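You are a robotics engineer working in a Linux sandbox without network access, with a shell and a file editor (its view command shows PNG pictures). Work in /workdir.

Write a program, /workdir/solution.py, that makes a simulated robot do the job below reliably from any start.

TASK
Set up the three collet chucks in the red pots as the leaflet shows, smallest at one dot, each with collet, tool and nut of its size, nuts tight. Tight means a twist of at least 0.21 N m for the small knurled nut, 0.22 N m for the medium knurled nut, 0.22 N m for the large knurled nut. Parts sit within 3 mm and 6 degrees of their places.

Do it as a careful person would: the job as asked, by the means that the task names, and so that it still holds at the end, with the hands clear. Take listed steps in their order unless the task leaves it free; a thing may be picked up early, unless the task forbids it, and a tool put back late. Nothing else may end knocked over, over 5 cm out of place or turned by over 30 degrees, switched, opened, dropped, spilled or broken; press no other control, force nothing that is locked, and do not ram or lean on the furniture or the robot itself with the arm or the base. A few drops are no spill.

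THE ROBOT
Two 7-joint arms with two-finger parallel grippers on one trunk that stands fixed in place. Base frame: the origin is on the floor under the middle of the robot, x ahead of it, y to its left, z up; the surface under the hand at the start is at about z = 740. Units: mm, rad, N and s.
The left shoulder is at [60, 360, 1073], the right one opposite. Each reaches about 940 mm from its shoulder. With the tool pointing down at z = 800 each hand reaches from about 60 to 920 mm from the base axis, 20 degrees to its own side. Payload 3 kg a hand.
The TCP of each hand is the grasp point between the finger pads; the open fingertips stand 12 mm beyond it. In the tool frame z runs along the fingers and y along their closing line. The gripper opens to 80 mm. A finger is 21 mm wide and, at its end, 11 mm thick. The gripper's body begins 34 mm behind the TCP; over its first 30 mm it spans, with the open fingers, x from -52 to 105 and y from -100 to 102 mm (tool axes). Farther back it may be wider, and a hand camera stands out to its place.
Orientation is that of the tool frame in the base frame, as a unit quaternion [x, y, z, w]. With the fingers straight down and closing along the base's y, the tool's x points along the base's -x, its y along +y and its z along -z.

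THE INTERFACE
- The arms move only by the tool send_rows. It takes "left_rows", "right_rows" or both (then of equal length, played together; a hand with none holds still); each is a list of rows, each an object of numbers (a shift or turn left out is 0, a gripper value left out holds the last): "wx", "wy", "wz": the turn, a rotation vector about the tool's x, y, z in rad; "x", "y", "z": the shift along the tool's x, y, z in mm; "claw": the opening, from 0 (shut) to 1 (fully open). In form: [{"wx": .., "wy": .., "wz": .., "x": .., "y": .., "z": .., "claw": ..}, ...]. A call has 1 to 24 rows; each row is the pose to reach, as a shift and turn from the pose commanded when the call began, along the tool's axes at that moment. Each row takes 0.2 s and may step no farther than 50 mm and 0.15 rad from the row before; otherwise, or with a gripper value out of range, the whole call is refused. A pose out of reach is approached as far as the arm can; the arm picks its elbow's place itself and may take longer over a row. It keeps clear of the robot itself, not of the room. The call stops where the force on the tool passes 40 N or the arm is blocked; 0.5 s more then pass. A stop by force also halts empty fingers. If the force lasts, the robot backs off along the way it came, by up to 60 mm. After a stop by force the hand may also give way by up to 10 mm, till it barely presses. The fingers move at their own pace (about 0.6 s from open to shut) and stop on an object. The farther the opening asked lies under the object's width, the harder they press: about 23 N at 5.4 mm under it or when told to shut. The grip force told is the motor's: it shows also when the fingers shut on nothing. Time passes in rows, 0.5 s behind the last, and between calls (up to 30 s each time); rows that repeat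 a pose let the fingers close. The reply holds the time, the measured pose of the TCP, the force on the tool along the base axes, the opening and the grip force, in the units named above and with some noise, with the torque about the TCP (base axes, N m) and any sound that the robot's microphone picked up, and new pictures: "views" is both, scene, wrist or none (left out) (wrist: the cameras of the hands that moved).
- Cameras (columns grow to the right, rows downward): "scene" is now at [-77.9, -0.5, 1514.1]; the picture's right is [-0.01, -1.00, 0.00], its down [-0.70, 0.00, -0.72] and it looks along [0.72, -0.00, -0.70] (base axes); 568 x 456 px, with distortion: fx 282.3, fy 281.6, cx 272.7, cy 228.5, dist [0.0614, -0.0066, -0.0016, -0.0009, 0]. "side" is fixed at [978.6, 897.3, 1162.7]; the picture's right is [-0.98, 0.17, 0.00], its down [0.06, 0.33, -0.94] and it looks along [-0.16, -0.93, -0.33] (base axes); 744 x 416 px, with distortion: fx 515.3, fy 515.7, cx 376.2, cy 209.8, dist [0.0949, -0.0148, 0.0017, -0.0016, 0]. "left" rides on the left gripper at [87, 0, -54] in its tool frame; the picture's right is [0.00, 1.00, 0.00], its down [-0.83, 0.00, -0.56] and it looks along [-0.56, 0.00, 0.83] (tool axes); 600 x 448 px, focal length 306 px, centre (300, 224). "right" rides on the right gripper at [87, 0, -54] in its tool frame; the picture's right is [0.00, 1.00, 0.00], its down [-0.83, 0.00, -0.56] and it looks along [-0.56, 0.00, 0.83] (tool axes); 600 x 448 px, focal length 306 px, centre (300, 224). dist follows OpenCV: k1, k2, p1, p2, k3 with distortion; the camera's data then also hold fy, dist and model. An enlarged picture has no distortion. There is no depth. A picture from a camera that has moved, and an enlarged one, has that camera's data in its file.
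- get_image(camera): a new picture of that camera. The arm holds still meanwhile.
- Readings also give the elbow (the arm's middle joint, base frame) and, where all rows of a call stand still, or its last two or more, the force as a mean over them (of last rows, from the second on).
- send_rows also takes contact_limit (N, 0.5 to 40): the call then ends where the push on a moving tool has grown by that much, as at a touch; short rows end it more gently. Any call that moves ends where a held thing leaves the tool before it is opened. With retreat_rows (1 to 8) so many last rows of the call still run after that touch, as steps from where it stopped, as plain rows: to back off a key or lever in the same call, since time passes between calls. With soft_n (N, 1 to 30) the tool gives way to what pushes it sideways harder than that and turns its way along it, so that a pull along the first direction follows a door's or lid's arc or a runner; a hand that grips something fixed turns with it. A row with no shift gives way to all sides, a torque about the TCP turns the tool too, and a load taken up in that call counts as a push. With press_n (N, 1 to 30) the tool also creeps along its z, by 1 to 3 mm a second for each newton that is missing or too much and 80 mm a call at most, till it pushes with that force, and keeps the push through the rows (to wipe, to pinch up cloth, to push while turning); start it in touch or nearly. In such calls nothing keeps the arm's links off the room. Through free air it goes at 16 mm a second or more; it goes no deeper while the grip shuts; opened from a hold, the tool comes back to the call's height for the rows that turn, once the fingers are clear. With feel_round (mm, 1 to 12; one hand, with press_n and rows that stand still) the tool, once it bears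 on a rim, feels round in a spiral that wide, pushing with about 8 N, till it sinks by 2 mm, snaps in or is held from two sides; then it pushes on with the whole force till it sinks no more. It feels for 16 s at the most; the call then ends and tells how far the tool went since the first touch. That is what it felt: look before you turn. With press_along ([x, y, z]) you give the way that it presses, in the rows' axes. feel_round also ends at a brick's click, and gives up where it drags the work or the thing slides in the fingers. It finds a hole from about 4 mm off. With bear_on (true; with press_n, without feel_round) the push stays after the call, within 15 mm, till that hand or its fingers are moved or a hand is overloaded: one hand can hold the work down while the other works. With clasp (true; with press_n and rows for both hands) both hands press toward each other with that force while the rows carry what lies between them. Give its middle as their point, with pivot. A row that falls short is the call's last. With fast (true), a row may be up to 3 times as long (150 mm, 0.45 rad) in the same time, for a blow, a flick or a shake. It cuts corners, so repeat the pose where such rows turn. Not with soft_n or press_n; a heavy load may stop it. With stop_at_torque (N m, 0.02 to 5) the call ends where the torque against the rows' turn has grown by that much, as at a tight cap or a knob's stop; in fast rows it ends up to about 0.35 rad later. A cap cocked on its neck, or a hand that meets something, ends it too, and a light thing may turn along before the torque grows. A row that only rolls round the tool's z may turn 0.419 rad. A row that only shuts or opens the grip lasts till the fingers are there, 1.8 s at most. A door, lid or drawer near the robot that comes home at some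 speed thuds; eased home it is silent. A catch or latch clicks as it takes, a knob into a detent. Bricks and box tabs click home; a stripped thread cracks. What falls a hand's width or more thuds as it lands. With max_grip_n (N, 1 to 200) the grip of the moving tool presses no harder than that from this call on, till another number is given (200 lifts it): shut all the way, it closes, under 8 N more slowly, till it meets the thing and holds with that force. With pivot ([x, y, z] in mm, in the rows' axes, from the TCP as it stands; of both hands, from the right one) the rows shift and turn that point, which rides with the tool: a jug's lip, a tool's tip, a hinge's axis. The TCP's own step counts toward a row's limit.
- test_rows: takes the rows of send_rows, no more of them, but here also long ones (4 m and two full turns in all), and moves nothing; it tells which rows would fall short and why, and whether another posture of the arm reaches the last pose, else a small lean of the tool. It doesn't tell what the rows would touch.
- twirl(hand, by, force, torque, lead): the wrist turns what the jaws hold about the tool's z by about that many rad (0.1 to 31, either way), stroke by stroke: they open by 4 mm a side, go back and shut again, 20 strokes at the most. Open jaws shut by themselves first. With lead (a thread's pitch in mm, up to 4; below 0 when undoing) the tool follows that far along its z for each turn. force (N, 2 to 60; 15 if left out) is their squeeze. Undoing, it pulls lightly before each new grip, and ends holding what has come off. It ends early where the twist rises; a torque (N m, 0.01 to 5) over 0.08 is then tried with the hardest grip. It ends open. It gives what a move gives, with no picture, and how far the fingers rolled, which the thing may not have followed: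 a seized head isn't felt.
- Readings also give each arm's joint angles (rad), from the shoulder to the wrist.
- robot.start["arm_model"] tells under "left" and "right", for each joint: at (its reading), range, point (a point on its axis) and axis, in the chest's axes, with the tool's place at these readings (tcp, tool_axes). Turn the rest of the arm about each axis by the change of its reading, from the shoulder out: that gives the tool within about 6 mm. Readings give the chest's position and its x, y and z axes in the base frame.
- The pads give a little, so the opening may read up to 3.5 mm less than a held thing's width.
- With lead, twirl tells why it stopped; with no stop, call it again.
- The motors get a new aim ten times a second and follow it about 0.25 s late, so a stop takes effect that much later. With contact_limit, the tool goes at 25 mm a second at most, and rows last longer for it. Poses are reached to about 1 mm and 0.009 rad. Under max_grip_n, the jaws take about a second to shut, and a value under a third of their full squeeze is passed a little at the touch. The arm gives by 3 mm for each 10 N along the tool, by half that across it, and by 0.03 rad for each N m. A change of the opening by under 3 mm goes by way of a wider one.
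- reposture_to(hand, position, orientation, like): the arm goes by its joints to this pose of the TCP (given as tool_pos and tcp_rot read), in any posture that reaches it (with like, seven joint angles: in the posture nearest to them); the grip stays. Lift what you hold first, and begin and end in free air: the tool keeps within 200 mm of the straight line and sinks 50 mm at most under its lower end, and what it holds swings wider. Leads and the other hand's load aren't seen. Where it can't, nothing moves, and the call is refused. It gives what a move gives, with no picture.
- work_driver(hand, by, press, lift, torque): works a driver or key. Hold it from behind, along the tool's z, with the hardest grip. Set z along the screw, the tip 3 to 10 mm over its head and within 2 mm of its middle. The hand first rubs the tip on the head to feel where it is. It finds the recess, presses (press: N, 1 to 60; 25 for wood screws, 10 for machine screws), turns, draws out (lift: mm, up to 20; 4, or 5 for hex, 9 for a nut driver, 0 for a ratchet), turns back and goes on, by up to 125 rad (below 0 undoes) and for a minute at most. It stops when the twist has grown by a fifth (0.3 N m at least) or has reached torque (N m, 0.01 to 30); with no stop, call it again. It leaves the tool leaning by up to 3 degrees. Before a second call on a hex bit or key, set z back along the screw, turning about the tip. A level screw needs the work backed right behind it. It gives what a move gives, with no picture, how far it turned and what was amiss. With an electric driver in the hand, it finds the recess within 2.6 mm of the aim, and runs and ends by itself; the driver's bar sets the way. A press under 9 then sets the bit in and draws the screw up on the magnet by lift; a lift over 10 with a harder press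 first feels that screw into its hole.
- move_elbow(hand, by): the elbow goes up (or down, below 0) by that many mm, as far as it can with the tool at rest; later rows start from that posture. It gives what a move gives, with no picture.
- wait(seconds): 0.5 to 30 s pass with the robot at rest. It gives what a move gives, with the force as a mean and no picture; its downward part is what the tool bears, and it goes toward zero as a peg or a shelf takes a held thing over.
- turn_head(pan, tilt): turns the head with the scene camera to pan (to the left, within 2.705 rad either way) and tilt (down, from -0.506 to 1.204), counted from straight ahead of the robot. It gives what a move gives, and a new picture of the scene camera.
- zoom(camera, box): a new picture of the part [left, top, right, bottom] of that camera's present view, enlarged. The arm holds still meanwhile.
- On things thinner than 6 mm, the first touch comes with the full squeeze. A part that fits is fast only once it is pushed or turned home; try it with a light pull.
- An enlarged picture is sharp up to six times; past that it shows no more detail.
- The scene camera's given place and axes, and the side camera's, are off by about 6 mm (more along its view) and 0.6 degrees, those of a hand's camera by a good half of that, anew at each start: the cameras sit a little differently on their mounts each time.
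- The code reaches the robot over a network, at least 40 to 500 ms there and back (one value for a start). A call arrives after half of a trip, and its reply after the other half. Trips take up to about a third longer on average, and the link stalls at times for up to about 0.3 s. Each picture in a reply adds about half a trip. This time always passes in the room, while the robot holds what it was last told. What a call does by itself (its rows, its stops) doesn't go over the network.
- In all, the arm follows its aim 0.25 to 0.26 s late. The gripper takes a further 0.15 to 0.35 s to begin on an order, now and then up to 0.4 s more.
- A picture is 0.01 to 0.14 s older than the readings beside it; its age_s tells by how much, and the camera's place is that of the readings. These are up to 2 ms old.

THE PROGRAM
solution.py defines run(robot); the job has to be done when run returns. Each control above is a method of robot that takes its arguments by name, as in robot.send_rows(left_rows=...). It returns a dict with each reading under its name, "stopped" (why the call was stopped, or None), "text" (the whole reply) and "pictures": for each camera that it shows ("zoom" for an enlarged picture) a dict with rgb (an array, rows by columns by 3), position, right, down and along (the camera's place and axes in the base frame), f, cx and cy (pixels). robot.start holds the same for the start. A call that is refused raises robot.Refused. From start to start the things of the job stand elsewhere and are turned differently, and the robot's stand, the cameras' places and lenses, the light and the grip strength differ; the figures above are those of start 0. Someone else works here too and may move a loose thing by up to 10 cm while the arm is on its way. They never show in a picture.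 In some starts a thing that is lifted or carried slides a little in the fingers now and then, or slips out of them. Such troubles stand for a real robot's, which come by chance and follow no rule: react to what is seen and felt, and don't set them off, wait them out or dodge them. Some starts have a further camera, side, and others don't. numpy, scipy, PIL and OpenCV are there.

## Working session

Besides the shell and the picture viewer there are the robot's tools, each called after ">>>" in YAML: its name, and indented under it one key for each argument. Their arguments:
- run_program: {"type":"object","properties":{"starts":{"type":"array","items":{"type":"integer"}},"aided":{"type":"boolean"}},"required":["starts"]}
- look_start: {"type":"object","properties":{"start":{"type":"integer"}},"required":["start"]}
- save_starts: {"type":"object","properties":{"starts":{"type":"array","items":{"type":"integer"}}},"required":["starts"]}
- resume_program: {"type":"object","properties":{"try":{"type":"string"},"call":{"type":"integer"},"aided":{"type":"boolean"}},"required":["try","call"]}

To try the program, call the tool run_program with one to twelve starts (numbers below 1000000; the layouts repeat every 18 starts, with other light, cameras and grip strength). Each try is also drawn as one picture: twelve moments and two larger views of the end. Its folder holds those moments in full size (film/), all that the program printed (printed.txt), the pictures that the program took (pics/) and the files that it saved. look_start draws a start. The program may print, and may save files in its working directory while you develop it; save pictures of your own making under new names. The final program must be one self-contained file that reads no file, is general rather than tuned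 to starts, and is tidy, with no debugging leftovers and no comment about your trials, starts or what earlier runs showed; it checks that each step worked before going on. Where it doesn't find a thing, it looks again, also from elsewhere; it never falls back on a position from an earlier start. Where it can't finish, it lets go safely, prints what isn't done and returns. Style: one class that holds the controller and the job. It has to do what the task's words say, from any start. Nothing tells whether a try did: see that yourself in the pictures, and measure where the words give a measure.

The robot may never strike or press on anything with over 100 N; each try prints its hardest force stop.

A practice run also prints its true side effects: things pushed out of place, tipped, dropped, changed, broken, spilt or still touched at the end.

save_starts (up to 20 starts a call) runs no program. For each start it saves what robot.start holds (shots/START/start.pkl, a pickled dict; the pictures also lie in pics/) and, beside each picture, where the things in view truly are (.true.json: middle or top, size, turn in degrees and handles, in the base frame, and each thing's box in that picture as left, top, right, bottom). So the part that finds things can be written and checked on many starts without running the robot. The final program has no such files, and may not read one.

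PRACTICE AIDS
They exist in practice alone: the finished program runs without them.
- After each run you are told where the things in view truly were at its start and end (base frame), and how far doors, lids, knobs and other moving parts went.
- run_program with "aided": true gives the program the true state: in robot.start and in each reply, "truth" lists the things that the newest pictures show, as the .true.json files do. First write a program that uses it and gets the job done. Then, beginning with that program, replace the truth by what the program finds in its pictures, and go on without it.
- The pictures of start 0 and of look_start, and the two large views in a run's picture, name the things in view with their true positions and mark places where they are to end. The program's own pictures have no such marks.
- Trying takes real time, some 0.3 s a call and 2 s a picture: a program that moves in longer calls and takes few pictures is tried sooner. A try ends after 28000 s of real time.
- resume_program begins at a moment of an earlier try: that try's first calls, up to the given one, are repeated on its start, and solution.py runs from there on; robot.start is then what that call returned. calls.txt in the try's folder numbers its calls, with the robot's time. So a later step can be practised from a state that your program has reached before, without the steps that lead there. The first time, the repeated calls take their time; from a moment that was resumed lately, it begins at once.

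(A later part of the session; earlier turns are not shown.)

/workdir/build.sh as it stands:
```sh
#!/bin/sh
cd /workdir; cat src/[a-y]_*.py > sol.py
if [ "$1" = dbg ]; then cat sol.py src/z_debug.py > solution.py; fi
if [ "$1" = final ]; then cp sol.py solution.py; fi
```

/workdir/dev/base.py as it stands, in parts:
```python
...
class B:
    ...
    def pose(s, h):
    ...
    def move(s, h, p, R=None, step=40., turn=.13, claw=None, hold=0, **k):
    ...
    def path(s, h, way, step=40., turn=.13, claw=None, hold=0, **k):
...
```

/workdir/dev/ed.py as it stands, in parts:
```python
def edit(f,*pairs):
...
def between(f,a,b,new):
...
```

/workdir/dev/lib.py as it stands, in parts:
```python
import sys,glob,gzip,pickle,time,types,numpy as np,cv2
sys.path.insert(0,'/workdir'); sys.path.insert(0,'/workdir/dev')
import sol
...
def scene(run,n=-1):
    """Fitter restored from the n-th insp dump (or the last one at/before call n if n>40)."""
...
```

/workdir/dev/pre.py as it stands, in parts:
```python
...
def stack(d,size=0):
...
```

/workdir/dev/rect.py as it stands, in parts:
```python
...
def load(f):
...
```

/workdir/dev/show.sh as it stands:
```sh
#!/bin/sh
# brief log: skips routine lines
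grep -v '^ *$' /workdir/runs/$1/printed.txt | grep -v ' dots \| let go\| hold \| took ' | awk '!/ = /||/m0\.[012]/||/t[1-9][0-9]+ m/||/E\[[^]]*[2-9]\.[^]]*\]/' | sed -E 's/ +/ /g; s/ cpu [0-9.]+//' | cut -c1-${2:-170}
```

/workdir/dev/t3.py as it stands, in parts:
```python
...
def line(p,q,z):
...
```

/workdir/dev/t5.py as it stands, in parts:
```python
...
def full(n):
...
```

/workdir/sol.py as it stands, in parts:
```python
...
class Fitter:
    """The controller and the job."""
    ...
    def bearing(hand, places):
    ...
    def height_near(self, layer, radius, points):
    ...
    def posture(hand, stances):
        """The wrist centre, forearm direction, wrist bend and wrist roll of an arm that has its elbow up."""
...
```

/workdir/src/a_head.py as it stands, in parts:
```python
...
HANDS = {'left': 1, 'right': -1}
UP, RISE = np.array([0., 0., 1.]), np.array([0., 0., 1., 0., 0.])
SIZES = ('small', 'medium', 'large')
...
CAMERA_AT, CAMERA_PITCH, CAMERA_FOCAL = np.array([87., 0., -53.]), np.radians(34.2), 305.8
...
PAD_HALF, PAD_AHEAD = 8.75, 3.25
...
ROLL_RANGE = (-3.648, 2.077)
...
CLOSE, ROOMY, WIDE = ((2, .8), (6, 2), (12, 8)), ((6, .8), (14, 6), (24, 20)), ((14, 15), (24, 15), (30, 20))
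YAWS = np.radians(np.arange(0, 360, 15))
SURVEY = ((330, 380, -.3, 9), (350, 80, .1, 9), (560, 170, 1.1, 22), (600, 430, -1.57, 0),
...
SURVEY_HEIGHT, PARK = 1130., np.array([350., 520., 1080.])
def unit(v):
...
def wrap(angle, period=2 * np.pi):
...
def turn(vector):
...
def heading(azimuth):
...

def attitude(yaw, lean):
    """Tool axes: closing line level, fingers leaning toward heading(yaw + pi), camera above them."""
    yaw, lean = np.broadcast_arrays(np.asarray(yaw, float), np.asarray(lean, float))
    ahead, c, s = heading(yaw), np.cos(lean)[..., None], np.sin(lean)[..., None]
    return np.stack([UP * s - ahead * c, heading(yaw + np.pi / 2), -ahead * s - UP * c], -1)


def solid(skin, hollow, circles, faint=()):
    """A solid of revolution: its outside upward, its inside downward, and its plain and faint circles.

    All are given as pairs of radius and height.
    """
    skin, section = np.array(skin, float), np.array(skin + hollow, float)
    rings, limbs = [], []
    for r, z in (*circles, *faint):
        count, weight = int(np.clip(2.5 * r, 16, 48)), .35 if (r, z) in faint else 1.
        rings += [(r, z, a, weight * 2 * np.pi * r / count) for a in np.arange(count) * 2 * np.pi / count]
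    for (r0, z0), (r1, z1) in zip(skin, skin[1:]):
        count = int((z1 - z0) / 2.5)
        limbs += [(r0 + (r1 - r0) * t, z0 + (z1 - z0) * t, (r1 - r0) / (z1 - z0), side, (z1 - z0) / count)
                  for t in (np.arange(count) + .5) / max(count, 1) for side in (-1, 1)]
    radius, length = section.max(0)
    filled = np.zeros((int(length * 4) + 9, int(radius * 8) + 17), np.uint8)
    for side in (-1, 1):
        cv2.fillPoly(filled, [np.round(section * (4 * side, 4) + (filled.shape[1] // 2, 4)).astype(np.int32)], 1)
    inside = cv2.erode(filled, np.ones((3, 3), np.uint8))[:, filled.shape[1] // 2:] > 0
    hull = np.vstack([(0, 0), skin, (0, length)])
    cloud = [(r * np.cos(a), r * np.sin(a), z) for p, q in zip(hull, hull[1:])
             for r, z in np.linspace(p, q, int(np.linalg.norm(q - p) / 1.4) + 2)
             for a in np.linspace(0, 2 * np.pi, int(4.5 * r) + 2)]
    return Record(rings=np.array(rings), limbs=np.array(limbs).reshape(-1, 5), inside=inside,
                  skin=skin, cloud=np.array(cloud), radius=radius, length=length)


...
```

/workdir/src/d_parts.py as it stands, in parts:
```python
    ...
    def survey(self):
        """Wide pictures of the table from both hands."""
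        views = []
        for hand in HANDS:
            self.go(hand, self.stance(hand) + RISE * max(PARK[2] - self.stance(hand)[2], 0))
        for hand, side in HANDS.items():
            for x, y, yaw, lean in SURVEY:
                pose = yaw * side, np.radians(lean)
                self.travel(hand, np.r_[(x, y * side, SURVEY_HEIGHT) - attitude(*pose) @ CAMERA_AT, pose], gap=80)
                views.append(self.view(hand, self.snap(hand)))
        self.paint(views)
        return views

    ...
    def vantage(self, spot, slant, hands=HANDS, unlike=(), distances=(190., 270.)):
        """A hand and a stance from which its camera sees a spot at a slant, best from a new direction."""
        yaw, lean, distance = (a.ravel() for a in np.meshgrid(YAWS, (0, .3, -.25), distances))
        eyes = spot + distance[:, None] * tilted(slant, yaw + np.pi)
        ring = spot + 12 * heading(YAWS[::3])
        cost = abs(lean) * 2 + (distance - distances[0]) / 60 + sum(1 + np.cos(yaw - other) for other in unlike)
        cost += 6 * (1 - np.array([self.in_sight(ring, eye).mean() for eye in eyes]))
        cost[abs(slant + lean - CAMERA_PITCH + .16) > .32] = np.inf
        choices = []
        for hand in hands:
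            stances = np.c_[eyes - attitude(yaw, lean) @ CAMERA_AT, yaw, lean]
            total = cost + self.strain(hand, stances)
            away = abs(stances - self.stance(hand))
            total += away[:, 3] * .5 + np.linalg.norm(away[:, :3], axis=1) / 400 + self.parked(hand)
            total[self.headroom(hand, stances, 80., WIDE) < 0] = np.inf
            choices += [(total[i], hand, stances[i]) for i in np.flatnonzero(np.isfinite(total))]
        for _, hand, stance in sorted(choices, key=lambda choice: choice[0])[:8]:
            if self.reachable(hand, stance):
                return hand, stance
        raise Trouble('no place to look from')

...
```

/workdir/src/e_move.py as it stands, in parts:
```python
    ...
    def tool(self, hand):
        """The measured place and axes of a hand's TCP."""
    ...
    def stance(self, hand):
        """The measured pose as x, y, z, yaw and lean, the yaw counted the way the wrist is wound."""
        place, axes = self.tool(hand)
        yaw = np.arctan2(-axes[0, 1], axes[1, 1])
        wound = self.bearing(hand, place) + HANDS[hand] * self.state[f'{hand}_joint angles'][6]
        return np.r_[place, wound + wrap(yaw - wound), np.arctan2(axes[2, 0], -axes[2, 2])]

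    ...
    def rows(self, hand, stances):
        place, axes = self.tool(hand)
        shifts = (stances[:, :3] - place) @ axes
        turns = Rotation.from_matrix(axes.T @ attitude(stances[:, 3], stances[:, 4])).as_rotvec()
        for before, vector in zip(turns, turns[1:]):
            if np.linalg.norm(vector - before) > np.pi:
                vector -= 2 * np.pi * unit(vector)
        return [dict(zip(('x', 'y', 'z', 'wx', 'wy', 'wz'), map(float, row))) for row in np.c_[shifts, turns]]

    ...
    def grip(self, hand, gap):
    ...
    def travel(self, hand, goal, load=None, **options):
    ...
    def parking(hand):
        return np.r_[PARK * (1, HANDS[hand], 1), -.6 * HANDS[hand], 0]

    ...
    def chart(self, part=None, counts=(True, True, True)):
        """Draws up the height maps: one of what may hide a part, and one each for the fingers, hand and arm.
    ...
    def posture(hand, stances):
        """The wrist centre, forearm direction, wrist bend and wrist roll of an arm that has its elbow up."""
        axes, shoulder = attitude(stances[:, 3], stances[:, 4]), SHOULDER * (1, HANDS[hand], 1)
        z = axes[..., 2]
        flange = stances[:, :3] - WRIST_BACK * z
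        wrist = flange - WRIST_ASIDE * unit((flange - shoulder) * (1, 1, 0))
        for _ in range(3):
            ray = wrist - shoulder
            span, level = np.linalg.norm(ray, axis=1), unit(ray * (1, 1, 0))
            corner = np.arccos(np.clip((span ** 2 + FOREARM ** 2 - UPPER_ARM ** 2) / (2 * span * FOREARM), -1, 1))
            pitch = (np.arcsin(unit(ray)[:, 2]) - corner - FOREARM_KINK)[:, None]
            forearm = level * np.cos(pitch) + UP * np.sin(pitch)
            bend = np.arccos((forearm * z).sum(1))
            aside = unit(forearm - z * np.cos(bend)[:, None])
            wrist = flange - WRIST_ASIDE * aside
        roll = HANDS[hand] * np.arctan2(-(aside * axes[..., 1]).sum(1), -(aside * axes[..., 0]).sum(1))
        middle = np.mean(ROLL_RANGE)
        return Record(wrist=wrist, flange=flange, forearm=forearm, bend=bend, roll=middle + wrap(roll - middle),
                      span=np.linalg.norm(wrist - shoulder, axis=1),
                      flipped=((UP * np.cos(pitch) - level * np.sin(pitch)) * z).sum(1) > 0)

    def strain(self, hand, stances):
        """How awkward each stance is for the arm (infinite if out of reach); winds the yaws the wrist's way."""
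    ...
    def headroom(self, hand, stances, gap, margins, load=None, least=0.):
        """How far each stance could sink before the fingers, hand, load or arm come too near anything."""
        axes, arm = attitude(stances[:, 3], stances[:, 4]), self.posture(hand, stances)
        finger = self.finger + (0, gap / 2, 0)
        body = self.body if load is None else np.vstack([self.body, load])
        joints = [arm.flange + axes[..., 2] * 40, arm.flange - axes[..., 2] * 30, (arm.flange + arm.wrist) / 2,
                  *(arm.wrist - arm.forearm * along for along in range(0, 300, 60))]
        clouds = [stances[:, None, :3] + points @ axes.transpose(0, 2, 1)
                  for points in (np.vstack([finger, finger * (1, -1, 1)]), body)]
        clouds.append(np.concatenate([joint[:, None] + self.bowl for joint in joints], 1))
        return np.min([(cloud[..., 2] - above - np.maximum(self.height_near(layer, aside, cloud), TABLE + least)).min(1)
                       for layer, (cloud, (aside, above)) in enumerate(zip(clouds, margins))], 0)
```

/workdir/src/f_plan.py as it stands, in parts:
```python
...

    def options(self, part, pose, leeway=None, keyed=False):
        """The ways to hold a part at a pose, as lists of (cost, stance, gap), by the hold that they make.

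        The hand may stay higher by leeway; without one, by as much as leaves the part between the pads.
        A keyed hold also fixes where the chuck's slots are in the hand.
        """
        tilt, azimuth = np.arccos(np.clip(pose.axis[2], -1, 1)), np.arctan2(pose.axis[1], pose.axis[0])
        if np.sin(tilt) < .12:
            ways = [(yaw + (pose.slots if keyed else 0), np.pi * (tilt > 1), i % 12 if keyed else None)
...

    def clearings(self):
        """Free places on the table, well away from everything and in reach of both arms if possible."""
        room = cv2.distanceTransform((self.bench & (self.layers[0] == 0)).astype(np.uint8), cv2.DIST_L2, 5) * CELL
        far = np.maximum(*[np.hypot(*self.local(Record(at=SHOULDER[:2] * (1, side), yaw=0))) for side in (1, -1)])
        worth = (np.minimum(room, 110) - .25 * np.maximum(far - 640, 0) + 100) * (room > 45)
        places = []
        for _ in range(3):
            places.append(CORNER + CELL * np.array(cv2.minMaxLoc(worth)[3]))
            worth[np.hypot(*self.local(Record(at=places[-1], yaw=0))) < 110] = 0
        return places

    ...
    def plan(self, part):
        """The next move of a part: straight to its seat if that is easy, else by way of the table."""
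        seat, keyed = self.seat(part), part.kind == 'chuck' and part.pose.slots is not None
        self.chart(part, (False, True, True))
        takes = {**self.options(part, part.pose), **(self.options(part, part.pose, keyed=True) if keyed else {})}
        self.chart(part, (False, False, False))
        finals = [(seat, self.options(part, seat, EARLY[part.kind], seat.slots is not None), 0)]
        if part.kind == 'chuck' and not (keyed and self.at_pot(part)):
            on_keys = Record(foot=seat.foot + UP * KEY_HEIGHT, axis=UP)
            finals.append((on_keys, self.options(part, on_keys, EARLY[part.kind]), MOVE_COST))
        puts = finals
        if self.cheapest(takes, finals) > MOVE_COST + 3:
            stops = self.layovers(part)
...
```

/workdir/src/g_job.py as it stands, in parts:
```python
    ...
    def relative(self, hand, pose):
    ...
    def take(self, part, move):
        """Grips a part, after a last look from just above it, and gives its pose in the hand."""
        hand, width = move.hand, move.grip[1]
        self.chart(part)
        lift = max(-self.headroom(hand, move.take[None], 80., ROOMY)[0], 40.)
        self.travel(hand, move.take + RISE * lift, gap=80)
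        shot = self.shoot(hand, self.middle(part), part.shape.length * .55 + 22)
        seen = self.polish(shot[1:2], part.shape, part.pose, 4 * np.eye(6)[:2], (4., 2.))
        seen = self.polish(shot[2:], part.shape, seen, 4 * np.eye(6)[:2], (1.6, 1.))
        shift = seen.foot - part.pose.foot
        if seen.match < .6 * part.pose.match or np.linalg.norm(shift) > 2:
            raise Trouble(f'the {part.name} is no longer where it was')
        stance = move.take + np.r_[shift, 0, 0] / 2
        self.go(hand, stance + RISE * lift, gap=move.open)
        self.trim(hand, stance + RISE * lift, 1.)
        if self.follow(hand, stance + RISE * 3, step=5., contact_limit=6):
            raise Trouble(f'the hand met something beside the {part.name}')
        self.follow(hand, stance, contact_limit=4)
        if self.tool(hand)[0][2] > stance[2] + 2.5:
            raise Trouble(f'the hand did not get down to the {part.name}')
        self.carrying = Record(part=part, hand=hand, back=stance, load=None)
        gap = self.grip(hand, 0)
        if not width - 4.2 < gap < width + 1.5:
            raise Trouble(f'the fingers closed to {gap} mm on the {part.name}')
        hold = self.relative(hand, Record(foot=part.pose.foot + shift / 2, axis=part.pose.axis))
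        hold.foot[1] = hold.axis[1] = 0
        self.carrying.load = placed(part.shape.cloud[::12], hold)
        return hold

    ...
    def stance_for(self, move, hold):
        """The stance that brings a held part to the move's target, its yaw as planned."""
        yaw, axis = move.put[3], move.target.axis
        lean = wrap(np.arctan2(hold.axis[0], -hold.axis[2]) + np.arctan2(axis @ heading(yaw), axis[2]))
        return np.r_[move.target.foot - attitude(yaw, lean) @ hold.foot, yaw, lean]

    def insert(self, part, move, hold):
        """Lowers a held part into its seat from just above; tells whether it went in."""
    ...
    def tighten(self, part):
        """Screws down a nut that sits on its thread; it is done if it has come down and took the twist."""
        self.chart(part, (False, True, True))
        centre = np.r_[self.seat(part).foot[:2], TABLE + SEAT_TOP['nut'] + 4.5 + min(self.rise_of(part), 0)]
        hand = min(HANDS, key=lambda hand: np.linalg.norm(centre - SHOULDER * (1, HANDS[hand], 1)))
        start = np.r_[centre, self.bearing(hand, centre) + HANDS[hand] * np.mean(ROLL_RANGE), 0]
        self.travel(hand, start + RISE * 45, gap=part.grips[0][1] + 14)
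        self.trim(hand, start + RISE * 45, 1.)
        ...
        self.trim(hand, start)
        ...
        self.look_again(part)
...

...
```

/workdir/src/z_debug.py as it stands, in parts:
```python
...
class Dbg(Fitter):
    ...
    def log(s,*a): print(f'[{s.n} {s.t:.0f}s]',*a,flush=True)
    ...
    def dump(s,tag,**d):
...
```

View /workdir/tmp/a.png

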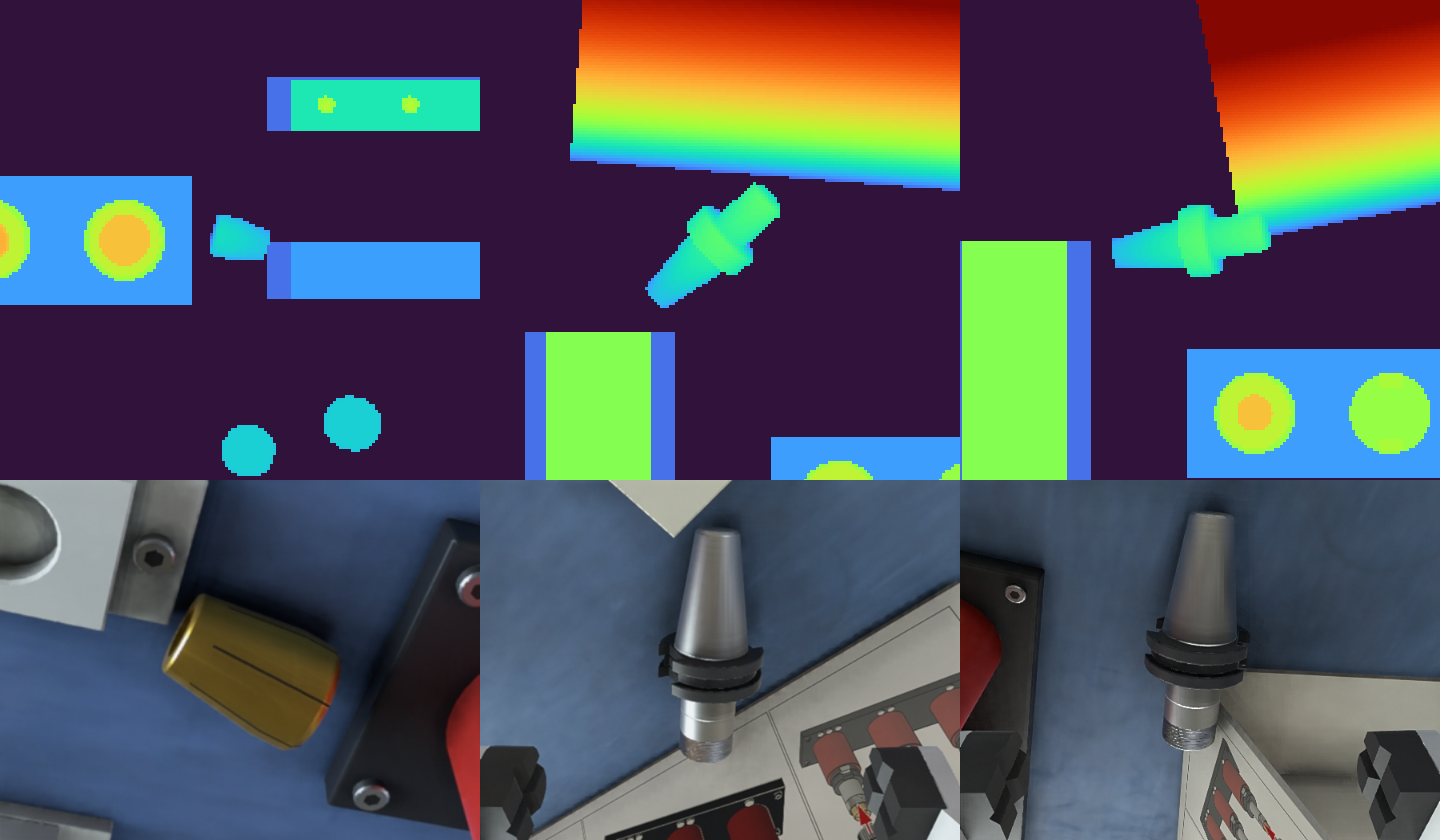

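```bash
cd /workdir; cp -r src tmp/src_019; cat > tmp/p.py <<'E'
import sys; sys.path.insert(0,'/workdir/dev')
from ed import *
edit('a_head.py',("np.array([0., 0., 1., 0., 0.])","np.array([0., 0., 1., 0., 0., 0.])"))
between('a_head.py','def attitude(','def solid(','''def attitude(angles):
    """Tool axes for a yaw, a lean of the fingers toward heading(yaw + pi), and a cant of their closing line."""
    return Rotation.from_euler('ZXY', np.asarray(angles)[..., [0, 2, 1]] + (0, 0, np.pi)).as_matrix()


def angles_of(axes):
    return np.stack([np.arctan2(-axes[..., 0, 1], axes[..., 1, 1]), np.arctan2(axes[..., 2, 0], -axes[..., 2, 2]),
                     np.arcsin(axes[..., 2, 1])], -1)


''')
edit('d_parts.py',("""                pose = yaw * side, np.radians(lean)
                self.travel(hand, np.r_[(x, y * side, SURVEY_HEIGHT) - attitude(*pose) @ CAMERA_AT, pose], gap=80)""",
"""                angles = yaw * side, np.radians(lean), 0
                self.travel(hand, np.r_[(x, y * side, SURVEY_HEIGHT) - attitude(angles) @ CAMERA_AT, angles], gap=80)"""),
("""        choices = []
        for hand in hands:
            stances = np.c_[eyes - attitude(yaw, lean) @ CAMERA_AT, yaw, lean]""","""        angles, choices = np.c_[yaw, lean, 0 * yaw], []
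        for hand in hands:
            stances = np.c_[eyes - attitude(angles) @ CAMERA_AT, angles]"""))
edit('e_move.py',('''        """The measured pose as x, y, z, yaw and lean, the yaw counted the way the wrist is wound."""
        place, axes = self.tool(hand)
        yaw = np.arctan2(-axes[0, 1], axes[1, 1])
''','''        """The measured pose as x, y, z, yaw, lean and cant, the yaw counted the way the wrist is wound."""
        place, axes = self.tool(hand)
        yaw, lean, cant = angles_of(axes)
'''),("np.arctan2(axes[2, 0], -axes[2, 2])]","lean, cant]"),
("axes.T @ attitude(stances[:, 3], stances[:, 4])","axes.T @ attitude(stances[:, 3:])"),
("-.6 * HANDS[hand], 0]","-.6 * HANDS[hand], 0, 0]"),
("axes, shoulder = attitude(stances[:, 3], stances[:, 4]),","axes, shoulder = attitude(stances[:, 3:]),"),
("axes, arm = attitude(stances[:, 3], stances[:, 4]),","axes, arm = attitude(stances[:, 3:]),"),
("""        finger = self.finger + (0, gap / 2, 0)
        body = self.body if load is None else np.vstack([self.body, load])
""","""        body = self.body if load is None else np.vstack([self.body, load])
        finger = self.finger + np.multiply.outer(np.broadcast_to(gap, len(stances)), (0, .5, 0))[:, None]
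"""),("(np.vstack([finger, finger * (1, -1, 1)]), body)","(np.hstack([finger, finger * (1, -1, 1)]), body)"))
between('f_plan.py','    def options(','    def clearings(','''    def options(self, part, pose, leeway=None, keyed=False, rolls=(0,)):
        """The ways to hold a part at a pose, as lists of (cost, stance, gap), by the hold that they make.

        The hand may stay higher by leeway; without one, by as much as leaves the part between the pads.
        A keyed hold also fixes where the chuck's slots are in the hand. rolls turn the hand round a lying part.
        """
        tilt, azimuth = np.arccos(np.clip(pose.axis[2], -1, 1)), np.arctan2(pose.axis[1], pose.axis[0])
        if np.sin(tilt) < .12:
            ways = [(i % 12 if keyed else None, yaw + (pose.slots if keyed else 0), np.pi * (tilt > 1), 0)
                    for i, yaw in enumerate(YAWS)]
        else:
            ways = [(None, *way, roll) for way in ((azimuth, tilt), (azimuth + np.pi, -tilt)) for roll in rolls]
        found = {}
        for hand, (number, (height, width, least, most)) in itertools.product(HANDS, enumerate(part.grips)):
            holds = [(slant, key, yaw, wrap(np.radians(slant) + tipped), roll) for key, yaw, tipped, roll in ways
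                     for slant in range(-175, 181, 5) if least <= abs(slant) <= most]
            holds = [hold for hold in holds if -.9 < hold[3] < 1.25]
            if not holds:
                continue
            yaw, lean, roll = np.array([hold[2:] for hold in holds]).T
            axes = turn(roll[:, None] * pose.axis) @ attitude(np.c_[yaw, lean, 0 * yaw])
            stances = np.c_[pose.foot + pose.axis * height - PAD_AHEAD * axes[..., 2], angles_of(axes)]
            costs = self.strain(hand, stances) + 2 * abs(lean) + 5 * abs(roll) + .4 * number
            gaps = (width + 8 + 24 * abs(np.sin(roll))) / np.cos(roll)
            limit = np.full(len(holds), leeway) if leeway else (
                PAD_HALF * (np.cos(lean) + abs(np.sin(lean))) - 2.5 if np.sin(tilt) > .5 else
                np.full(len(holds), 2. + 6 * number))
            usable = np.flatnonzero(np.isfinite(costs))
            if len(usable):
                rise = np.maximum(-self.headroom(hand, stances[usable], gaps[usable], CLOSE), 0)
                stances[usable, 2] += rise
                costs[usable] += .2 * rise + 1.2
                usable = usable[rise <= limit[usable]]
            if len(usable):
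                roomy = usable[self.headroom(hand, stances[usable], gaps[usable] + 8, ROOMY) > -.01]
                costs[roomy] -= 1.2
                gaps[roomy] += 8
            for i in usable:
                found.setdefault((hand, number, *holds[i][:2]), []).append((costs[i], stances[i], gaps[i]))
        return found

''')
edit('f_plan.py',("takes = {**self.options(part, part.pose), **(self.options(part, part.pose, keyed=True) if keyed else {})}",
"""takes = self.options(part, part.pose, rolls=ROLLS)
        if keyed:
            takes.update(self.options(part, part.pose, keyed=True))"""))
edit('a_head.py',("YAWS = np.radians(np.arange(0, 360, 15))","YAWS, ROLLS = np.radians(np.arange(0, 360, 15)), np.radians(np.arange(-28, 29, 7))"))
edit('g_job.py',("stance = move.take + np.r_[shift, 0, 0] / 2","stance = move.take + np.r_[shift, 0, 0, 0] / 2"),
("return np.r_[move.target.foot - attitude(yaw, lean) @ hold.foot, yaw, lean]","return np.r_[move.target.foot - attitude((yaw, lean, 0)) @ hold.foot, yaw, lean, 0]"),
("np.mean(ROLL_RANGE), 0]","np.mean(ROLL_RANGE), 0, 0]"))
E
python3 tmp/p.py; ./build.sh; cat > dev/v1.py <<'E'
from lib import *
for run,key in (('019_start8',('collet',2)),('019_start13',('chuck',1)),('019_start17',('chuck',1))):
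    F,d=scene(run); p=F.parts[key]
    F.chart(p,(False,True,True)); t=F.options(p,p.pose,rolls=ROLLS); print(run,sum(map(len,t.values())))
    for k,v in sorted(t.items(),key=lambda kv:min(w[0] for w in kv[1]))[:6]: print('  ',k,min(v,key=lambda w:w[0]))
    t0=time.time()
    try: m=F.plan(p); print('plan',m.hand,m.grip,m.take,m.put,m.cost,time.time()-t0)
    except Trouble as e: print(e)
E
export OMP_NUM_THREADS=1 OPENBLAS_NUM_THREADS=1; cd dev; timeout 300 python3 v1.py
```

```text
019_start8 0
no way was found to grip the large collet
019_start13 17
   ('left', 0, -75, None) (np.float64(2.836198806378203), array([859.72, 248.69, 774.15,  -0.71,  -0.04,   0.47]), np.float64(58.13583803261378))
   ('left', 1, -75, None) (np.float64(3.1783656213373748), array([843.23, 268.42, 767.65,  -0.78,  -0.02,   0.24]), np.float64(61.637008053130835))
   ('left', 0, -80, None) (np.float64(3.7047689000063295), array([859.75, 249.15, 774.28,  -0.74,  -0.11,   0.35]), np.float64(44.56052163087193))
   ('left', 1, -80, None) (np.float64(3.7803520705724853), array([843.03, 268.62, 769.63,  -0.78,  -0.1 ,   0.24]), np.float64(61.637008053130835))
   ('left', 1, -70, None) (np.float64(4.268015127838169), array([843.18, 267.96, 768.62,  -0.74,   0.06,   0.35]), np.float64(67.05456649724954))
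   ('left', 0, -70, None) (np.float64(4.649563991833236), array([859.94, 248.51, 774.15,  -0.71,   0.04,   0.47]), np.float64(50.13583803261378))
plan left (85.0, 25.0, 0, 90) [859.72 248.69 774.15  -0.71  -0.04   0.47] [538.   -55.6  774.5   -1.57  -0.01   0.  ] 12.18983143719782 3.417179584503174
019_start17 5
   ('left', 1, 105, None) (np.float64(3.3671962056410916), array([635.27, 177.68, 766.92,   1.69,   0.53,   0.12]), np.float64(57.35236003644753))
   ('left', 1, 100, None) (np.float64(4.270506434114184), array([635.32, 177.44, 771.87,   1.69,   0.45,   0.12]), np.float64(57.35236003644753))
   ('left', 1, 110, None) (np.float64(4.696127015327193), array([635.23, 177.92, 773.  ,   1.69,   0.62,   0.12]), np.float64(57.35236003644753))
plan left (np.float64(58.400000000000006), 46.0, 50, 130) [635.27 177.68 766.92   1.69   0.53   0.12] [365.43 -98.82 766.94  -0.52   0.53   0.  ] 14.084924089097512 3.6263906955718994
```

```bash
cd /workdir; cat > dev/v2.py <<'E'
from lib import *
F,d=scene('019_start8'); p=F.parts['collet',2]; pose=p.pose
F.chart(p,(False,True,True)); az=np.arctan2(pose.axis[1],pose.axis[0])
def why(hand,st,gap):
    axes=attitude(st[3:]); f=F.finger+(0,gap/2,0); o=[]
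    for layer,(pts,(aside,above)) in enumerate(zip((np.vstack([f,f*(1,-1,1)]),F.body),CLOSE)):
        c=st[:3]+pts@axes.T; h=c[:,2]-above-F.height_near(layer,aside,c); i=h.argmin(); o+=[round(h[i],1),pts[i].round(),c[i].round()]
    return o,F.headroom(hand,st[None],gap,CLOSE).round(1),F.strain(hand,st[None].copy()).round(1)
for yaw in (az,az+np.pi):
  for h in (27,17):
    for lean in (-.5,-.35,-.2,-.1,0,.1,.2,.35,.5):
        st=np.r_[pose.foot+pose.axis*h-PAD_AHEAD*attitude((yaw,lean,0))[:,2],yaw,lean,0]; print(round(yaw,2),h,lean,*why('right',st,34.))
E
export OMP_NUM_THREADS=1 OPENBLAS_NUM_THREADS=1; cd dev; timeout 300 python3 v2.py | sed 's/array//g; s/np.float64//g'
```

```text
1.34 27 -0.5 [(0.7), ([ 9., 17., 12.]), ([555.,  -7., 741.]), (-41.4), ([  22., -102.,  -34.]), ([663., -67., 776.])] [-41.4] [1.1]
1.34 27 -0.35 [(1.4), ([ 9., 17., 12.]), ([555.,  -9., 742.]), (-29.8), ([  31., -102.,  -44.]), ([661., -75., 787.])] [-29.8] [1.3]
1.34 27 -0.2 [(2.3), ([ 9., 17., 12.]), ([554., -10., 743.]), (-23.4), ([  31., -102.,  -44.]), ([663., -70., 794.])] [-23.4] [1.1]
1.34 27 -0.1 [(3.1), ([ 9., 17., 12.]), ([554., -11., 744.]), (-54.9), ([-52.,  18., -42.]), ([566.,  43., 804.])] [-54.9] [0.9]
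1.34 27 0 [(3.9), ([-9., 17., 12.]), ([558.,   5., 745.]), (-59.8), ([-52.,  18., -42.]), ([567.,  47., 799.])] [-59.8] [0.5]
1.34 27 0.1 [(3.1), ([-9., 17., 12.]), ([558.,   4., 744.]), (-65.3), ([-52.,  18., -42.]), ([568.,  51., 793.])] [-65.3] [0.2]
1.34 27 0.2 [(2.3), ([-9., 17., 12.]), ([558.,   3., 743.]), (-71.1), ([-52.,  18., -42.]), ([569.,  55., 788.])] [-71.1] [0.]
1.34 27 0.35 [(1.4), ([-9., 17., 12.]), ([557.,   2., 742.]), (-80.4), ([-52.,  18., -42.]), ([570.,  59., 778.])] [-80.4] [0.]
1.34 27 0.5 [(0.7), ([-9., 17., 12.]), ([557.,   0., 741.]), (-90.3), ([-52.,   9., -42.]), ([579.,  60., 768.])] [-90.3] [0.]
1.34 17 -0.5 [(-0.8), ([ 9., 17., 12.]), ([553., -17., 740.]), (-42.8), ([  22., -102.,  -34.]), ([661., -77., 774.])] [-42.8] [1.1]
1.34 17 -0.35 [(-0.1), ([ 9., 17., 12.]), ([552., -18., 741.]), (-37.5), ([  22., -102.,  -34.]), ([662., -73., 779.])] [-37.5] [1.3]
1.34 17 -0.2 [(0.8), ([ 9., 17., 12.]), ([552., -20., 742.]), (-32.9), ([  22., -102.,  -34.]), ([663., -69., 784.])] [-32.9] [1.1]
1.34 17 -0.1 [(1.6), ([ 9., 17., 12.]), ([552., -21., 742.]), (-21.4), ([  22., -102.,  -34.]), ([664., -66., 787.])] [-21.4] [0.9]
1.34 17 0 [(2.5), ([-9., 17., 12.]), ([556.,  -4., 743.]), (-25.2), ([-52.,   9., -42.]), ([574.,  36., 797.])] [-25.2] [0.6]
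1.34 17 0.1 [(1.6), ([-9., 17., 12.]), ([556.,  -5., 742.]), (-66.7), ([-52.,  18., -42.]), ([566.,  42., 792.])] [-66.7] [0.2]
1.34 17 0.2 [(0.8), ([-9., 17., 12.]), ([555.,  -6., 742.]), (-72.5), ([-52.,  18., -42.]), ([567.,  45., 786.])] [-72.5] [0.]
1.34 17 0.35 [(-0.1), ([-9., 17., 12.]), ([555.,  -8., 741.]), (-81.9), ([-52.,  18., -42.]), ([568.,  50., 777.])] [-81.9] [0.]
1.34 17 0.5 [(-0.8), ([-9., 17., 12.]), ([555., -10., 740.]), (-91.8), ([-52.,  18., -42.]), ([568.,  53., 767.])] [-91.8] [0.]
4.48 27 -0.5 [(0.7), ([ 9., 17., 12.]), ([590.,  -8., 741.]), (-78.5), ([ 31., -24., -44.]), ([561.,  47., 780.])] [-78.5] [inf]
4.48 27 -0.35 [(1.4), ([ 9., 17., 12.]), ([590.,  -6., 742.]), (-71.3), ([ 31., -24., -44.]), ([559.,  42., 787.])] [-71.3] [inf]
4.48 27 -0.2 [(2.3), ([ 9., 17., 12.]), ([591.,  -5., 743.]), (-70.9), ([ 76., -15., -47.]), ([578.,  78., 788.])] [-70.9] [inf]
4.48 27 -0.1 [(3.1), ([ 9., 17., 12.]), ([591.,  -4., 744.]), (-62.7), ([ 76., -15., -47.]), ([577.,  74., 796.])] [-62.7] [inf]
4.48 27 0 [(3.9), ([-9., 17., 12.]), ([587., -20., 745.]), (-54.8), ([ 76., -15., -47.]), ([576.,  70., 804.])] [-54.8] [inf]
4.48 27 0.1 [(3.1), ([-9., 17., 12.]), ([587., -19., 744.]), (-47.5), ([ 76., -15., -47.]), ([574.,  65., 811.])] [-47.5] [inf]
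4.48 27 0.2 [(2.3), ([-9., 17., 12.]), ([587., -18., 743.]), (-40.7), ([ 76., -15., -47.]), ([573.,  59., 818.])] [-40.7] [inf]
4.48 27 0.35 [(1.4), ([-9., 17., 12.]), ([588., -17., 742.]), (-31.8), ([ 76., -15., -47.]), ([571.,  49., 827.])] [-31.8] [1.3]
4.48 27 0.5 [(0.7), ([-9., 17., 12.]), ([588., -15., 741.]), (-41.4), ([-22., 102., -34.]), ([663., -67., 776.])] [-41.4] [1.1]
4.48 17 -0.5 [(-0.8), ([ 9., 17., 12.]), ([588., -17., 740.]), (-98.9), ([ 76., -15., -47.]), ([577.,  75., 760.])] [-98.9] [inf]
4.48 17 -0.35 [(-0.1), ([ 9., 17., 12.]), ([588., -16., 741.]), (-85.4), ([ 76., -15., -47.]), ([576.,  73., 773.])] [-85.4] [inf]
4.48 17 -0.2 [(0.8), ([ 9., 17., 12.]), ([588., -14., 742.]), (-74.4), ([ 86., -15., -47.]), ([578.,  78., 784.])] [-74.4] [inf]
4.48 17 -0.1 [(1.6), ([ 9., 17., 12.]), ([589., -13., 742.]), (-65.1), ([ 86., -15., -47.]), ([577.,  74., 793.])] [-65.1] [inf]
4.48 17 0 [(2.5), ([-9., 17., 12.]), ([585., -30., 743.]), (-56.3), ([ 86., -15., -47.]), ([576.,  70., 802.])] [-56.3] [inf]
4.48 17 0.1 [(1.6), ([-9., 17., 12.]), ([585., -29., 742.]), (-49.0), ([ 76., -15., -47.]), ([572.,  55., 810.])] [-49.] [inf]
4.48 17 0.2 [(0.8), ([-9., 17., 12.]), ([585., -28., 742.]), (-42.2), ([ 76., -15., -47.]), ([571.,  49., 816.])] [-42.2] [inf]
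4.48 17 0.35 [(-0.1), ([-9., 17., 12.]), ([586., -26., 741.]), (-37.5), ([-22.,  92., -34.]), ([652., -71., 779.])] [-37.5] [1.3]
4.48 17 0.5 [(-0.8), ([-9., 17., 12.]), ([586., -25., 740.]), (-42.8), ([-22.,  92., -34.]), ([651., -75., 774.])] [-42.8] [1.1]
```

```bash
cd /workdir; cat > tmp/p.py <<'E'
import sys; sys.path.insert(0,'/workdir/dev')
from ed import *
edit('a_head.py',("YAWS, ROLLS = np.radians(np.arange(0, 360, 15)), np.radians(np.arange(-28, 29, 7))",
"""YAWS = np.radians(np.arange(0, 360, 15))
# How the hand may be rolled round a lying part and skewed across it, to fit between other things.
DODGES = np.radians(list(itertools.product((0, -8, 8, -16, 16, -26, 26), (0, -10, 10, -20, 20))))"""))
edit('f_plan.py',("keyed=False, rolls=(0,)):","keyed=False, dodges=DODGES[:1]):"),
(" rolls turn the hand round a lying part.",""),
("np.pi * (tilt > 1), 0)","np.pi * (tilt > 1), 0, 0)"),
("[(None, *way, roll) for way in ((azimuth, tilt), (azimuth + np.pi, -tilt)) for roll in rolls]","[(None, *way, *dodge) for way in ((azimuth, tilt), (azimuth + np.pi, -tilt)) for dodge in dodges]"),
("tipped), roll) for key, yaw, tipped, roll in ways","tipped), *dodge) for key, yaw, tipped, *dodge in ways"),
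("yaw, lean, roll = np","yaw, lean, roll, skew = np"),
("axes = turn(roll[:, None] * pose.axis) @ attitude","axes = turn(skew[:, None] * UP) @ turn(roll[:, None] * pose.axis) @ attitude"),
("+ 5 * abs(roll) +","+ 5 * abs(roll) + 8 * abs(skew) +"),
("gaps = (width + 8 + 24 * abs(np.sin(roll))) / np.cos(roll)","gaps = (width + 8 + 24 * abs(np.sin(roll)) + 18 * abs(np.sin(skew))) / np.cos(roll) / np.cos(skew)"),
("rolls=ROLLS","dodges=DODGES"))
edit('e_move.py',('''come too near anything."""
''','''come too near anything."""
        gap = np.broadcast_to(gap, len(stances))
        if len(stances) > 200:
            return np.concatenate([self.headroom(hand, stances[i:i + 200], gap[i:i + 200], margins, load, least)
                                   for i in range(0, len(stances), 200)])
'''),("np.multiply.outer(np.broadcast_to(gap, len(stances)), (0, .5, 0))[:, None]","gap[:, None, None] * (0, .5, 0)"))
edit('g_job.py',("""        hold = self.relative(hand, Record(foot=part.pose.foot + shift / 2, axis=part.pose.axis))
        hold.foot[1] = hold.axis[1] = 0
""","""        pads = self.relative(hand, Record(foot=part.pose.foot + part.pose.axis * move.grip[0] + shift / 2,
                                          axis=part.pose.axis))
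        axis = unit(pads.axis * (1, 0, 1))
        hold = Record(foot=pads.foot * (1, 0, 1) - axis * move.grip[0], axis=axis)
"""))
E
python3 tmp/p.py; ./build.sh; sed -i 's/rolls=ROLLS/dodges=DODGES/; s/\[:6\]/[:3]/' dev/v1.py
export OMP_NUM_THREADS=1 OPENBLAS_NUM_THREADS=1; cd dev; timeout 300 python3 v1.py  | sed 's/array//g; s/np.float64//g'; cd ..; dev/show.sh 019_start0 190 | grep -v "^\[.*insp" | sed -n '1,30p'; grep -n "forearm\|outside" runs/019_start0/log.txt | head -3 | cut -c1-400
```

```text
019_start8 15
   ('right', 1, -100, None) ((5.163420220640269), ([572.5 ,  -8.51, 759.04,   1.51,  -0.32,   0.  ]), (37.698390456867706))
   ('right', 0, -100, None) ((5.884839209830166), ([574.2 ,  -3.24, 764.89,   1.53,  -0.32,   0.14]), (41.4938878096404))
   ('right', 1, -105, None) ((5.9812532439583), ([572.71,  -8.77, 756.75,   1.69,  -0.41,  -0.  ]), (42.73350848097265))
plan right (27.0, 26.0, 0, 180) [572.5   -8.51 759.04   1.51  -0.32   0.  ] [ 452.33 -345.57  756.57    2.62   -0.32    0.  ] 14.214175340146083 5.657876491546631
019_start13 62
   ('left', 1, -75, None) ((3.2165925742702077), ([843.15, 268.34, 767.27,  -0.77,  -0.02,   0.27]), (63.0580587947379))
   ('left', 1, -70, None) ((3.8375677451682826), ([843.36, 268.14, 767.67,  -0.77,   0.07,   0.27]), (63.0580587947379))
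   ('left', 0, -75, None) ((3.903041165380629), ([859.79, 248.77, 774.19,  -0.72,  -0.04,   0.44]), (48.42144616126191))
plan left ((58.400000000000006), 46.0, 50, 130) [843.15 268.34 767.27  -0.77  -0.02   0.27] [538.01 -29.98 767.39  -2.09  -0.01  -0.  ] 13.123821065419603 3.505464553833008
019_start17 9
   ('left', 1, 105, None) ((3.3930805918009277), ([635.33, 177.69, 766.91,   1.69,   0.53,   0.13]), (57.903668948862766))
   ('left', 1, 110, None) ((4.836644758060942), ([635.28, 177.92, 773.25,   1.69,   0.62,   0.13]), (57.903668948862766))
   ('left', 1, 100, None) ((6.702961363107743), ([635.12, 177.46, 775.58,   1.86,   0.45,   0.13]), (62.002003620668134))
plan left ((58.400000000000006), 46.0, 50, 130) [635.33 177.69 766.91   1.69   0.53   0.13] [365.43 -98.82 766.94  -0.52   0.53   0.  ] 14.10986061892491 3.8149192333221436
[87 184s] spots chuck (550,-156)975 (552,-154)888 (740,-300)620 (824,-300)507 (882,-300)-241 (654,-298)-332 (262,186)-252 | true [[740.0, -300.0, 800.0], [552.0, -154.0, 791.0], [825.0, -300
[120 248s] PLAN small chuck right 85.0 [ 739.99 -300.14 837.25 3.05 0. ] [ 729.76 -140.05 842.25 2.62 0. ] 38.0 38.0 cost 0.1
[149 294s] PLAN medium chuck right 85.0 [ 551.68 -154.01 828.24 0.19 0.09] [729.96 -50.24 842.24 -0.79 0.09] 41.0 41.0 cost 0.7
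[176 341s] PLAN large chuck right 85.0 [ 824.84 -300.3 837.24 0.96 -0.09] [729.5 39.77 842.24 0.26 -0.09] 48.0 48.0 cost 0.7
[201 386s] spots collet (616,98)559 (590,242)458 (798,188)295 | true [[798.0, 188.0, 754.0], [591.0, 242.0, 756.0], [616.0, 99.0, 757.0]]
[236 458s] PLAN small collet left 26.0 [797.47 188.98 769.05 -1.31 -0.35] [ 728.6 -139.38 870.46 -0.52 -0.35] 33.0 33.0 cost 2.7
[260 494s] TEST left hand would fall short: row 3, 4 (row 3: the arm is stretched; short by 2.0 mm and 0.506 rad; an
[261 494s] TEST left hand would fall short: row 3, 4 (row 3: the arm is stretched; short by 3.0 mm and 0.524 rad; an
[262 494s] TEST left hand would fall short: row 3, 4, 5 (row 3: the arm is stretched; short by 3.0 mm and 0.454 rad;
[269 507s] PLAN medium collet right 30.0 [590.01 241.96 773.2 3.14 0.17] [729.72 -49.49 869.47 3.14 0.17] 37.0 37.0 cost 2.2
the hand did not get down to the medium collet; trying again
[277 526s] SHORT right [592.1 241.1 836.2 3.14 0.18] [-2.2 0.5 -4.5 0. -0. ] [0.496, 1.234, 0.747, 0.96, -0.946, 1.121, -1.925]
[289 548s] PLAN large collet right 32.5 [616.15 98.66 775.75 3.67 0. ] [730.28 39.7 869.29 3.4 0. ] 42.0 42.0 cost 1.0
[318 594s] PLAN medium collet right 30.0 [589.92 241.94 773.2 3.14 0.17] [729.72 -49.49 869.47 3.14 0.17] 37.0 37.0 cost 2.0
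[323 606s] send_rows stopped in row 8 (right hand): the arm was blocked (forearm on something outside); the commanded pos [598.9, 243.1, 799.8] [1.0, -1.4, -0.7] 37.4 
the hand met something beside the medium collet; trying again
[336 630s] PLAN medium collet right 30.0 [589.89 241.96 773.2 3.14 0.17] [729.72 -49.49 869.47 3.14 0.17] 37.0 37.0 cost 2.1
[341 641s] send_rows stopped in row 8 (right hand): the arm was blocked (forearm on something outside); the commanded pos [597.4, 243.2, 799.7] [0.5, 0.5, 0.0] 37.2 
the hand met something beside the medium collet; trying again
[354 665s] PLAN medium collet right 30.0 [589.88 242.04 773.2 3.14 0.17] [729.72 -49.49 869.47 3.14 0.17] 37.0 37.0 cost 2.1
[359 676s] send_rows stopped in row 8 (right hand): the arm was blocked (forearm on something outside); the commanded pos [597.4, 242.3, 797.9] [0.2, -1.0, 0.1] 36.8 
the hand met something beside the medium collet; trying again
[372 700s] PLAN medium collet right 30.0 [590.12 242.09 773.2 3.14 0.17] [729.72 -49.49 869.47 3.14 0.17] 37.0 37.0 cost 2.1
[377 710s] send_rows stopped in row 8 (right hand): the arm was blocked (forearm on something outside); the commanded pos [592.5, 245.0, 789.6] [0.4, 0.4, 1.2] 37.2 
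the hand met something beside the medium collet; trying again
[390 734s] PLAN medium collet right 30.0 [589.79 241.9 773.2 3.14 0.17] [729.72 -49.49 869.47 3.14 0.17] 37.0 37.0 cost 2.1
[395 744s] send_rows stopped in row 8 (right hand): the arm was blocked (forearm on something outside); the commanded pos [593.8, 242.8, 790.8] [-0.1, 0.9, 0.6] 37.0 
the hand met something beside the medium collet; trying again
[408 768s] PLAN medium collet right 30.0 [590. 242.16 773.2 3.14 0.17] [729.72 -49.49 869.47 3.14 0.17] 37.0 37.0 cost 2.1
[413 778s] send_rows stopped in row 8 (right hand): the arm was blocked (forearm on something outside); the commanded pos [592.6, 243.1, 792.2] [0.6, 0.4, 0.0] 37.1 
169:323 606 send_rows right 8 6 [598.9  243.1  799.8    3.14   0.19] [1.0, -1.4, -0.7] 37.4 0.1 [0.515, 1.321, 0.75, 0.878, -0.99, 1.093, -1.934] stopped in row 8 (right hand): the arm was blocked (forearm on something outside); the commanded pose is now the measured one
178:341 641 send_rows right 8 6 [597.4  243.2  799.7    3.14   0.18] [0.5, 0.5, 0.0] 37.2 0.0 [0.51, 1.328, 0.77, 0.876, -1.004, 1.101, -1.937] stopped in row 8 (right hand): the arm was blocked (forearm on something outside); the commanded pose is now the measured one
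187:359 676 send_rows right 8 6 [597.4  242.3  797.9    3.14   0.19] [0.2, -1.0, 0.1] 36.8 0.0 [0.506, 1.326, 0.766, 0.883, -1.004, 1.098, -1.937] stopped in row 8 (right hand): the arm was blocked (forearm on something outside); the commanded pose is now the measured one
```

```bash
cd /workdir; cat > dev/v3.py <<'E'
from lib import *
import re
s=pickle.load(open('/workdir/shots/0/start.pkl','rb')); M=s['arm_model']
print(M['right'] if not isinstance(M['right'],dict) else {k:v for k,v in M['right'].items()})
E
cd dev; python3 v3.py | cut -c1-1500; head -3 ../runs/019_start0/log.txt
```

```text
{'at': [0.09809, -0.4119, 0.10751, 2.6255, 0.05376, 0.92694, 0.16441], 'range': [[-2.86234, 2.86234], [-1.72788, 1.72788], [-2.86234, 2.86234], [0.10472, 3.03687], [-2.86234, 2.86234], [-0.57596, 3.12414], [-3.64774, 2.07694]], 'point': [[60.0, -360.0, 0.0], [60.0, -360.0, 0.0], [-65.9, -372.4, 289.6], [8.0, -356.2, 322.4], [359.0, -293.5, 157.6], [359.0, -293.5, 157.6], [445.8, -279.1, 50.6]], 'axis': [[0.0, 0.0, 1.0], [-0.0979, 0.9952, 0.0], [-0.3984, -0.0392, 0.9164], [-0.1952, 0.9798, -0.043], [0.7887, 0.1308, -0.6007], [-0.1636, 0.9865, 0.0], [-0.0005, -0.0001, -1.0]], 'slides': [False, False, False, False, False, False, False], 'tcp': [445.7, -279.2, -49.4], 'tool_axes': [[-1.0, 0.0001, 0.0005], [0.0001, 1.0, -0.0001], [-0.0005, -0.0001, -1.0]]}
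1 1 send_rows left 2  [ 670.7  131.  1078.6    0.     0. ] [0.7, 0.1, -0.4] 79.8 0.1 [0.314, 0.316, 0.052, 1.627, -0.017, 1.201, 0.37] 
2 3 send_rows right 2  [ 445.2 -280.2 1081.1   -0.    -0. ] [-0.8, -0.7, -0.7] 80.0 0.1 [0.098, -0.487, 0.099, 2.532, 0.052, 1.094, 0.161] 
3 5 send_rows right 9  [ 349.1 -520.9 1078.5    0.6   -0. ] [-0.8, 0.7, 1.1] 80.0 0.1 [-0.058, -0.763, -0.403, 2.684, -0.293, 1.194, -0.848] 
```

```bash
cd /workdir; cat > dev/v3.py <<'E'
from lib import *
import re
s=pickle.load(open('/workdir/shots/0/start.pkl','rb')); M=s['arm_model']
def fk(hand,q):
    m=M[hand]; R=np.eye(3); t=np.zeros(3); P=[]
    for i in range(7):
        p=R@np.array(m['point'][i])+t; a=R@np.array(m['axis'][i]); P.append(p)
        Q=turn(unit(a)*(q[i]-m['at'][i])); R=Q@R; t=Q@(t-p)+p
    return np.array(P+[R@m['tcp']+t])+(0,0,1073)
rows=[]
for f in glob.glob('/workdir/runs/019_*/log.txt'):
    for l in open(f):
        w=l.split()
        if w[2]!='send_rows': continue
        b=re.findall(r'\[([^\]]*)\]',l); st=np.array(b[0].split(),float); q=np.array(b[2].split(','),float)
        rows.append((w[3],np.r_[st,0][:6],q))
out=[]
for hand,st,q in rows:
    P=fk(hand,q); a=Fitter.posture(hand,st[None]); sh,el,wr=P[1],P[3],P[4]
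    ray=unit(wr-sh); up=unit(UP-ray*ray[2]); side=np.cross(up,ray); e=el-sh
    out.append((HANDS[hand],np.degrees(np.arctan2(e@side,e@up))*HANDS[hand],a.span[0],np.linalg.norm(wr-sh),*(wr-a.wrist[0]),Fitter.bearing(hand,st)*HANDS[hand],a.roll[0],q[6],st[4],q[2]*HANDS[hand],a.bend[0],st[2],*(P[7]-st[:3]),*q))
out=np.array(out); pickle.dump((rows,out),open('/workdir/tmp/arm.pkl','wb'))
print(len(out)); pc=lambda v:np.percentile(v,[0,1,10,50,90,99,100])
for n,i in (('swivel',1),('span',2),('dwx',4),('dwy',5),('dwz',6),('q3',11)): print(n,pc(out[:,i]))
print('dspan',pc(out[:,3]-out[:,2]),'droll',pc(out[:,9]-out[:,8]))
import matplotlib; matplotlib.use('Agg'); import matplotlib.pyplot as plt
fig,ax=plt.subplots(1,4,figsize=(16,4))
for a,(n,i) in zip(ax,(('span',2),('bearing',7),('roll',8),('lean',10))): a.scatter(out[:,i],out[:,1],c=out[:,0],s=4); a.set_title(n)
plt.tight_layout(); plt.savefig('/workdir/tmp/a.png',dpi=80)
E
cd dev; python3 v3.py | cut -c1-1500
```

```text
3451
swivel [-149.34  -54.41  -11.67    6.43   34.17   61.96   73.96]
span [210.95 272.33 364.68 552.41 666.48 697.56 718.67]
dwx [-29.17 -23.81  -3.89   3.26  19.63  39.78  63.39]
dwy [-79.94 -49.32 -18.84   1.05  24.76  50.1   71.74]
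dwz [-45.71 -12.8   -0.93  -0.02   0.97   4.36  12.39]
q3 [-2.48 -2.25 -0.61  0.13  0.99  2.28  2.51]
dspan [-9.29 -2.65 -0.56  1.39  9.3  21.82 41.38] droll [-0.91 -0.55 -0.19  0.09  0.37  0.72  1.02]Traceback (most recent call last):
  File "/workdir/dev/v3.py", line 26, in <module>
    import matplotlib; matplotlib.use('Agg'); import matplotlib.pyplot as plt
    ^^^^^^^^^^^^^^^^^
ModuleNotFoundError: No module named 'matplotlib'
```

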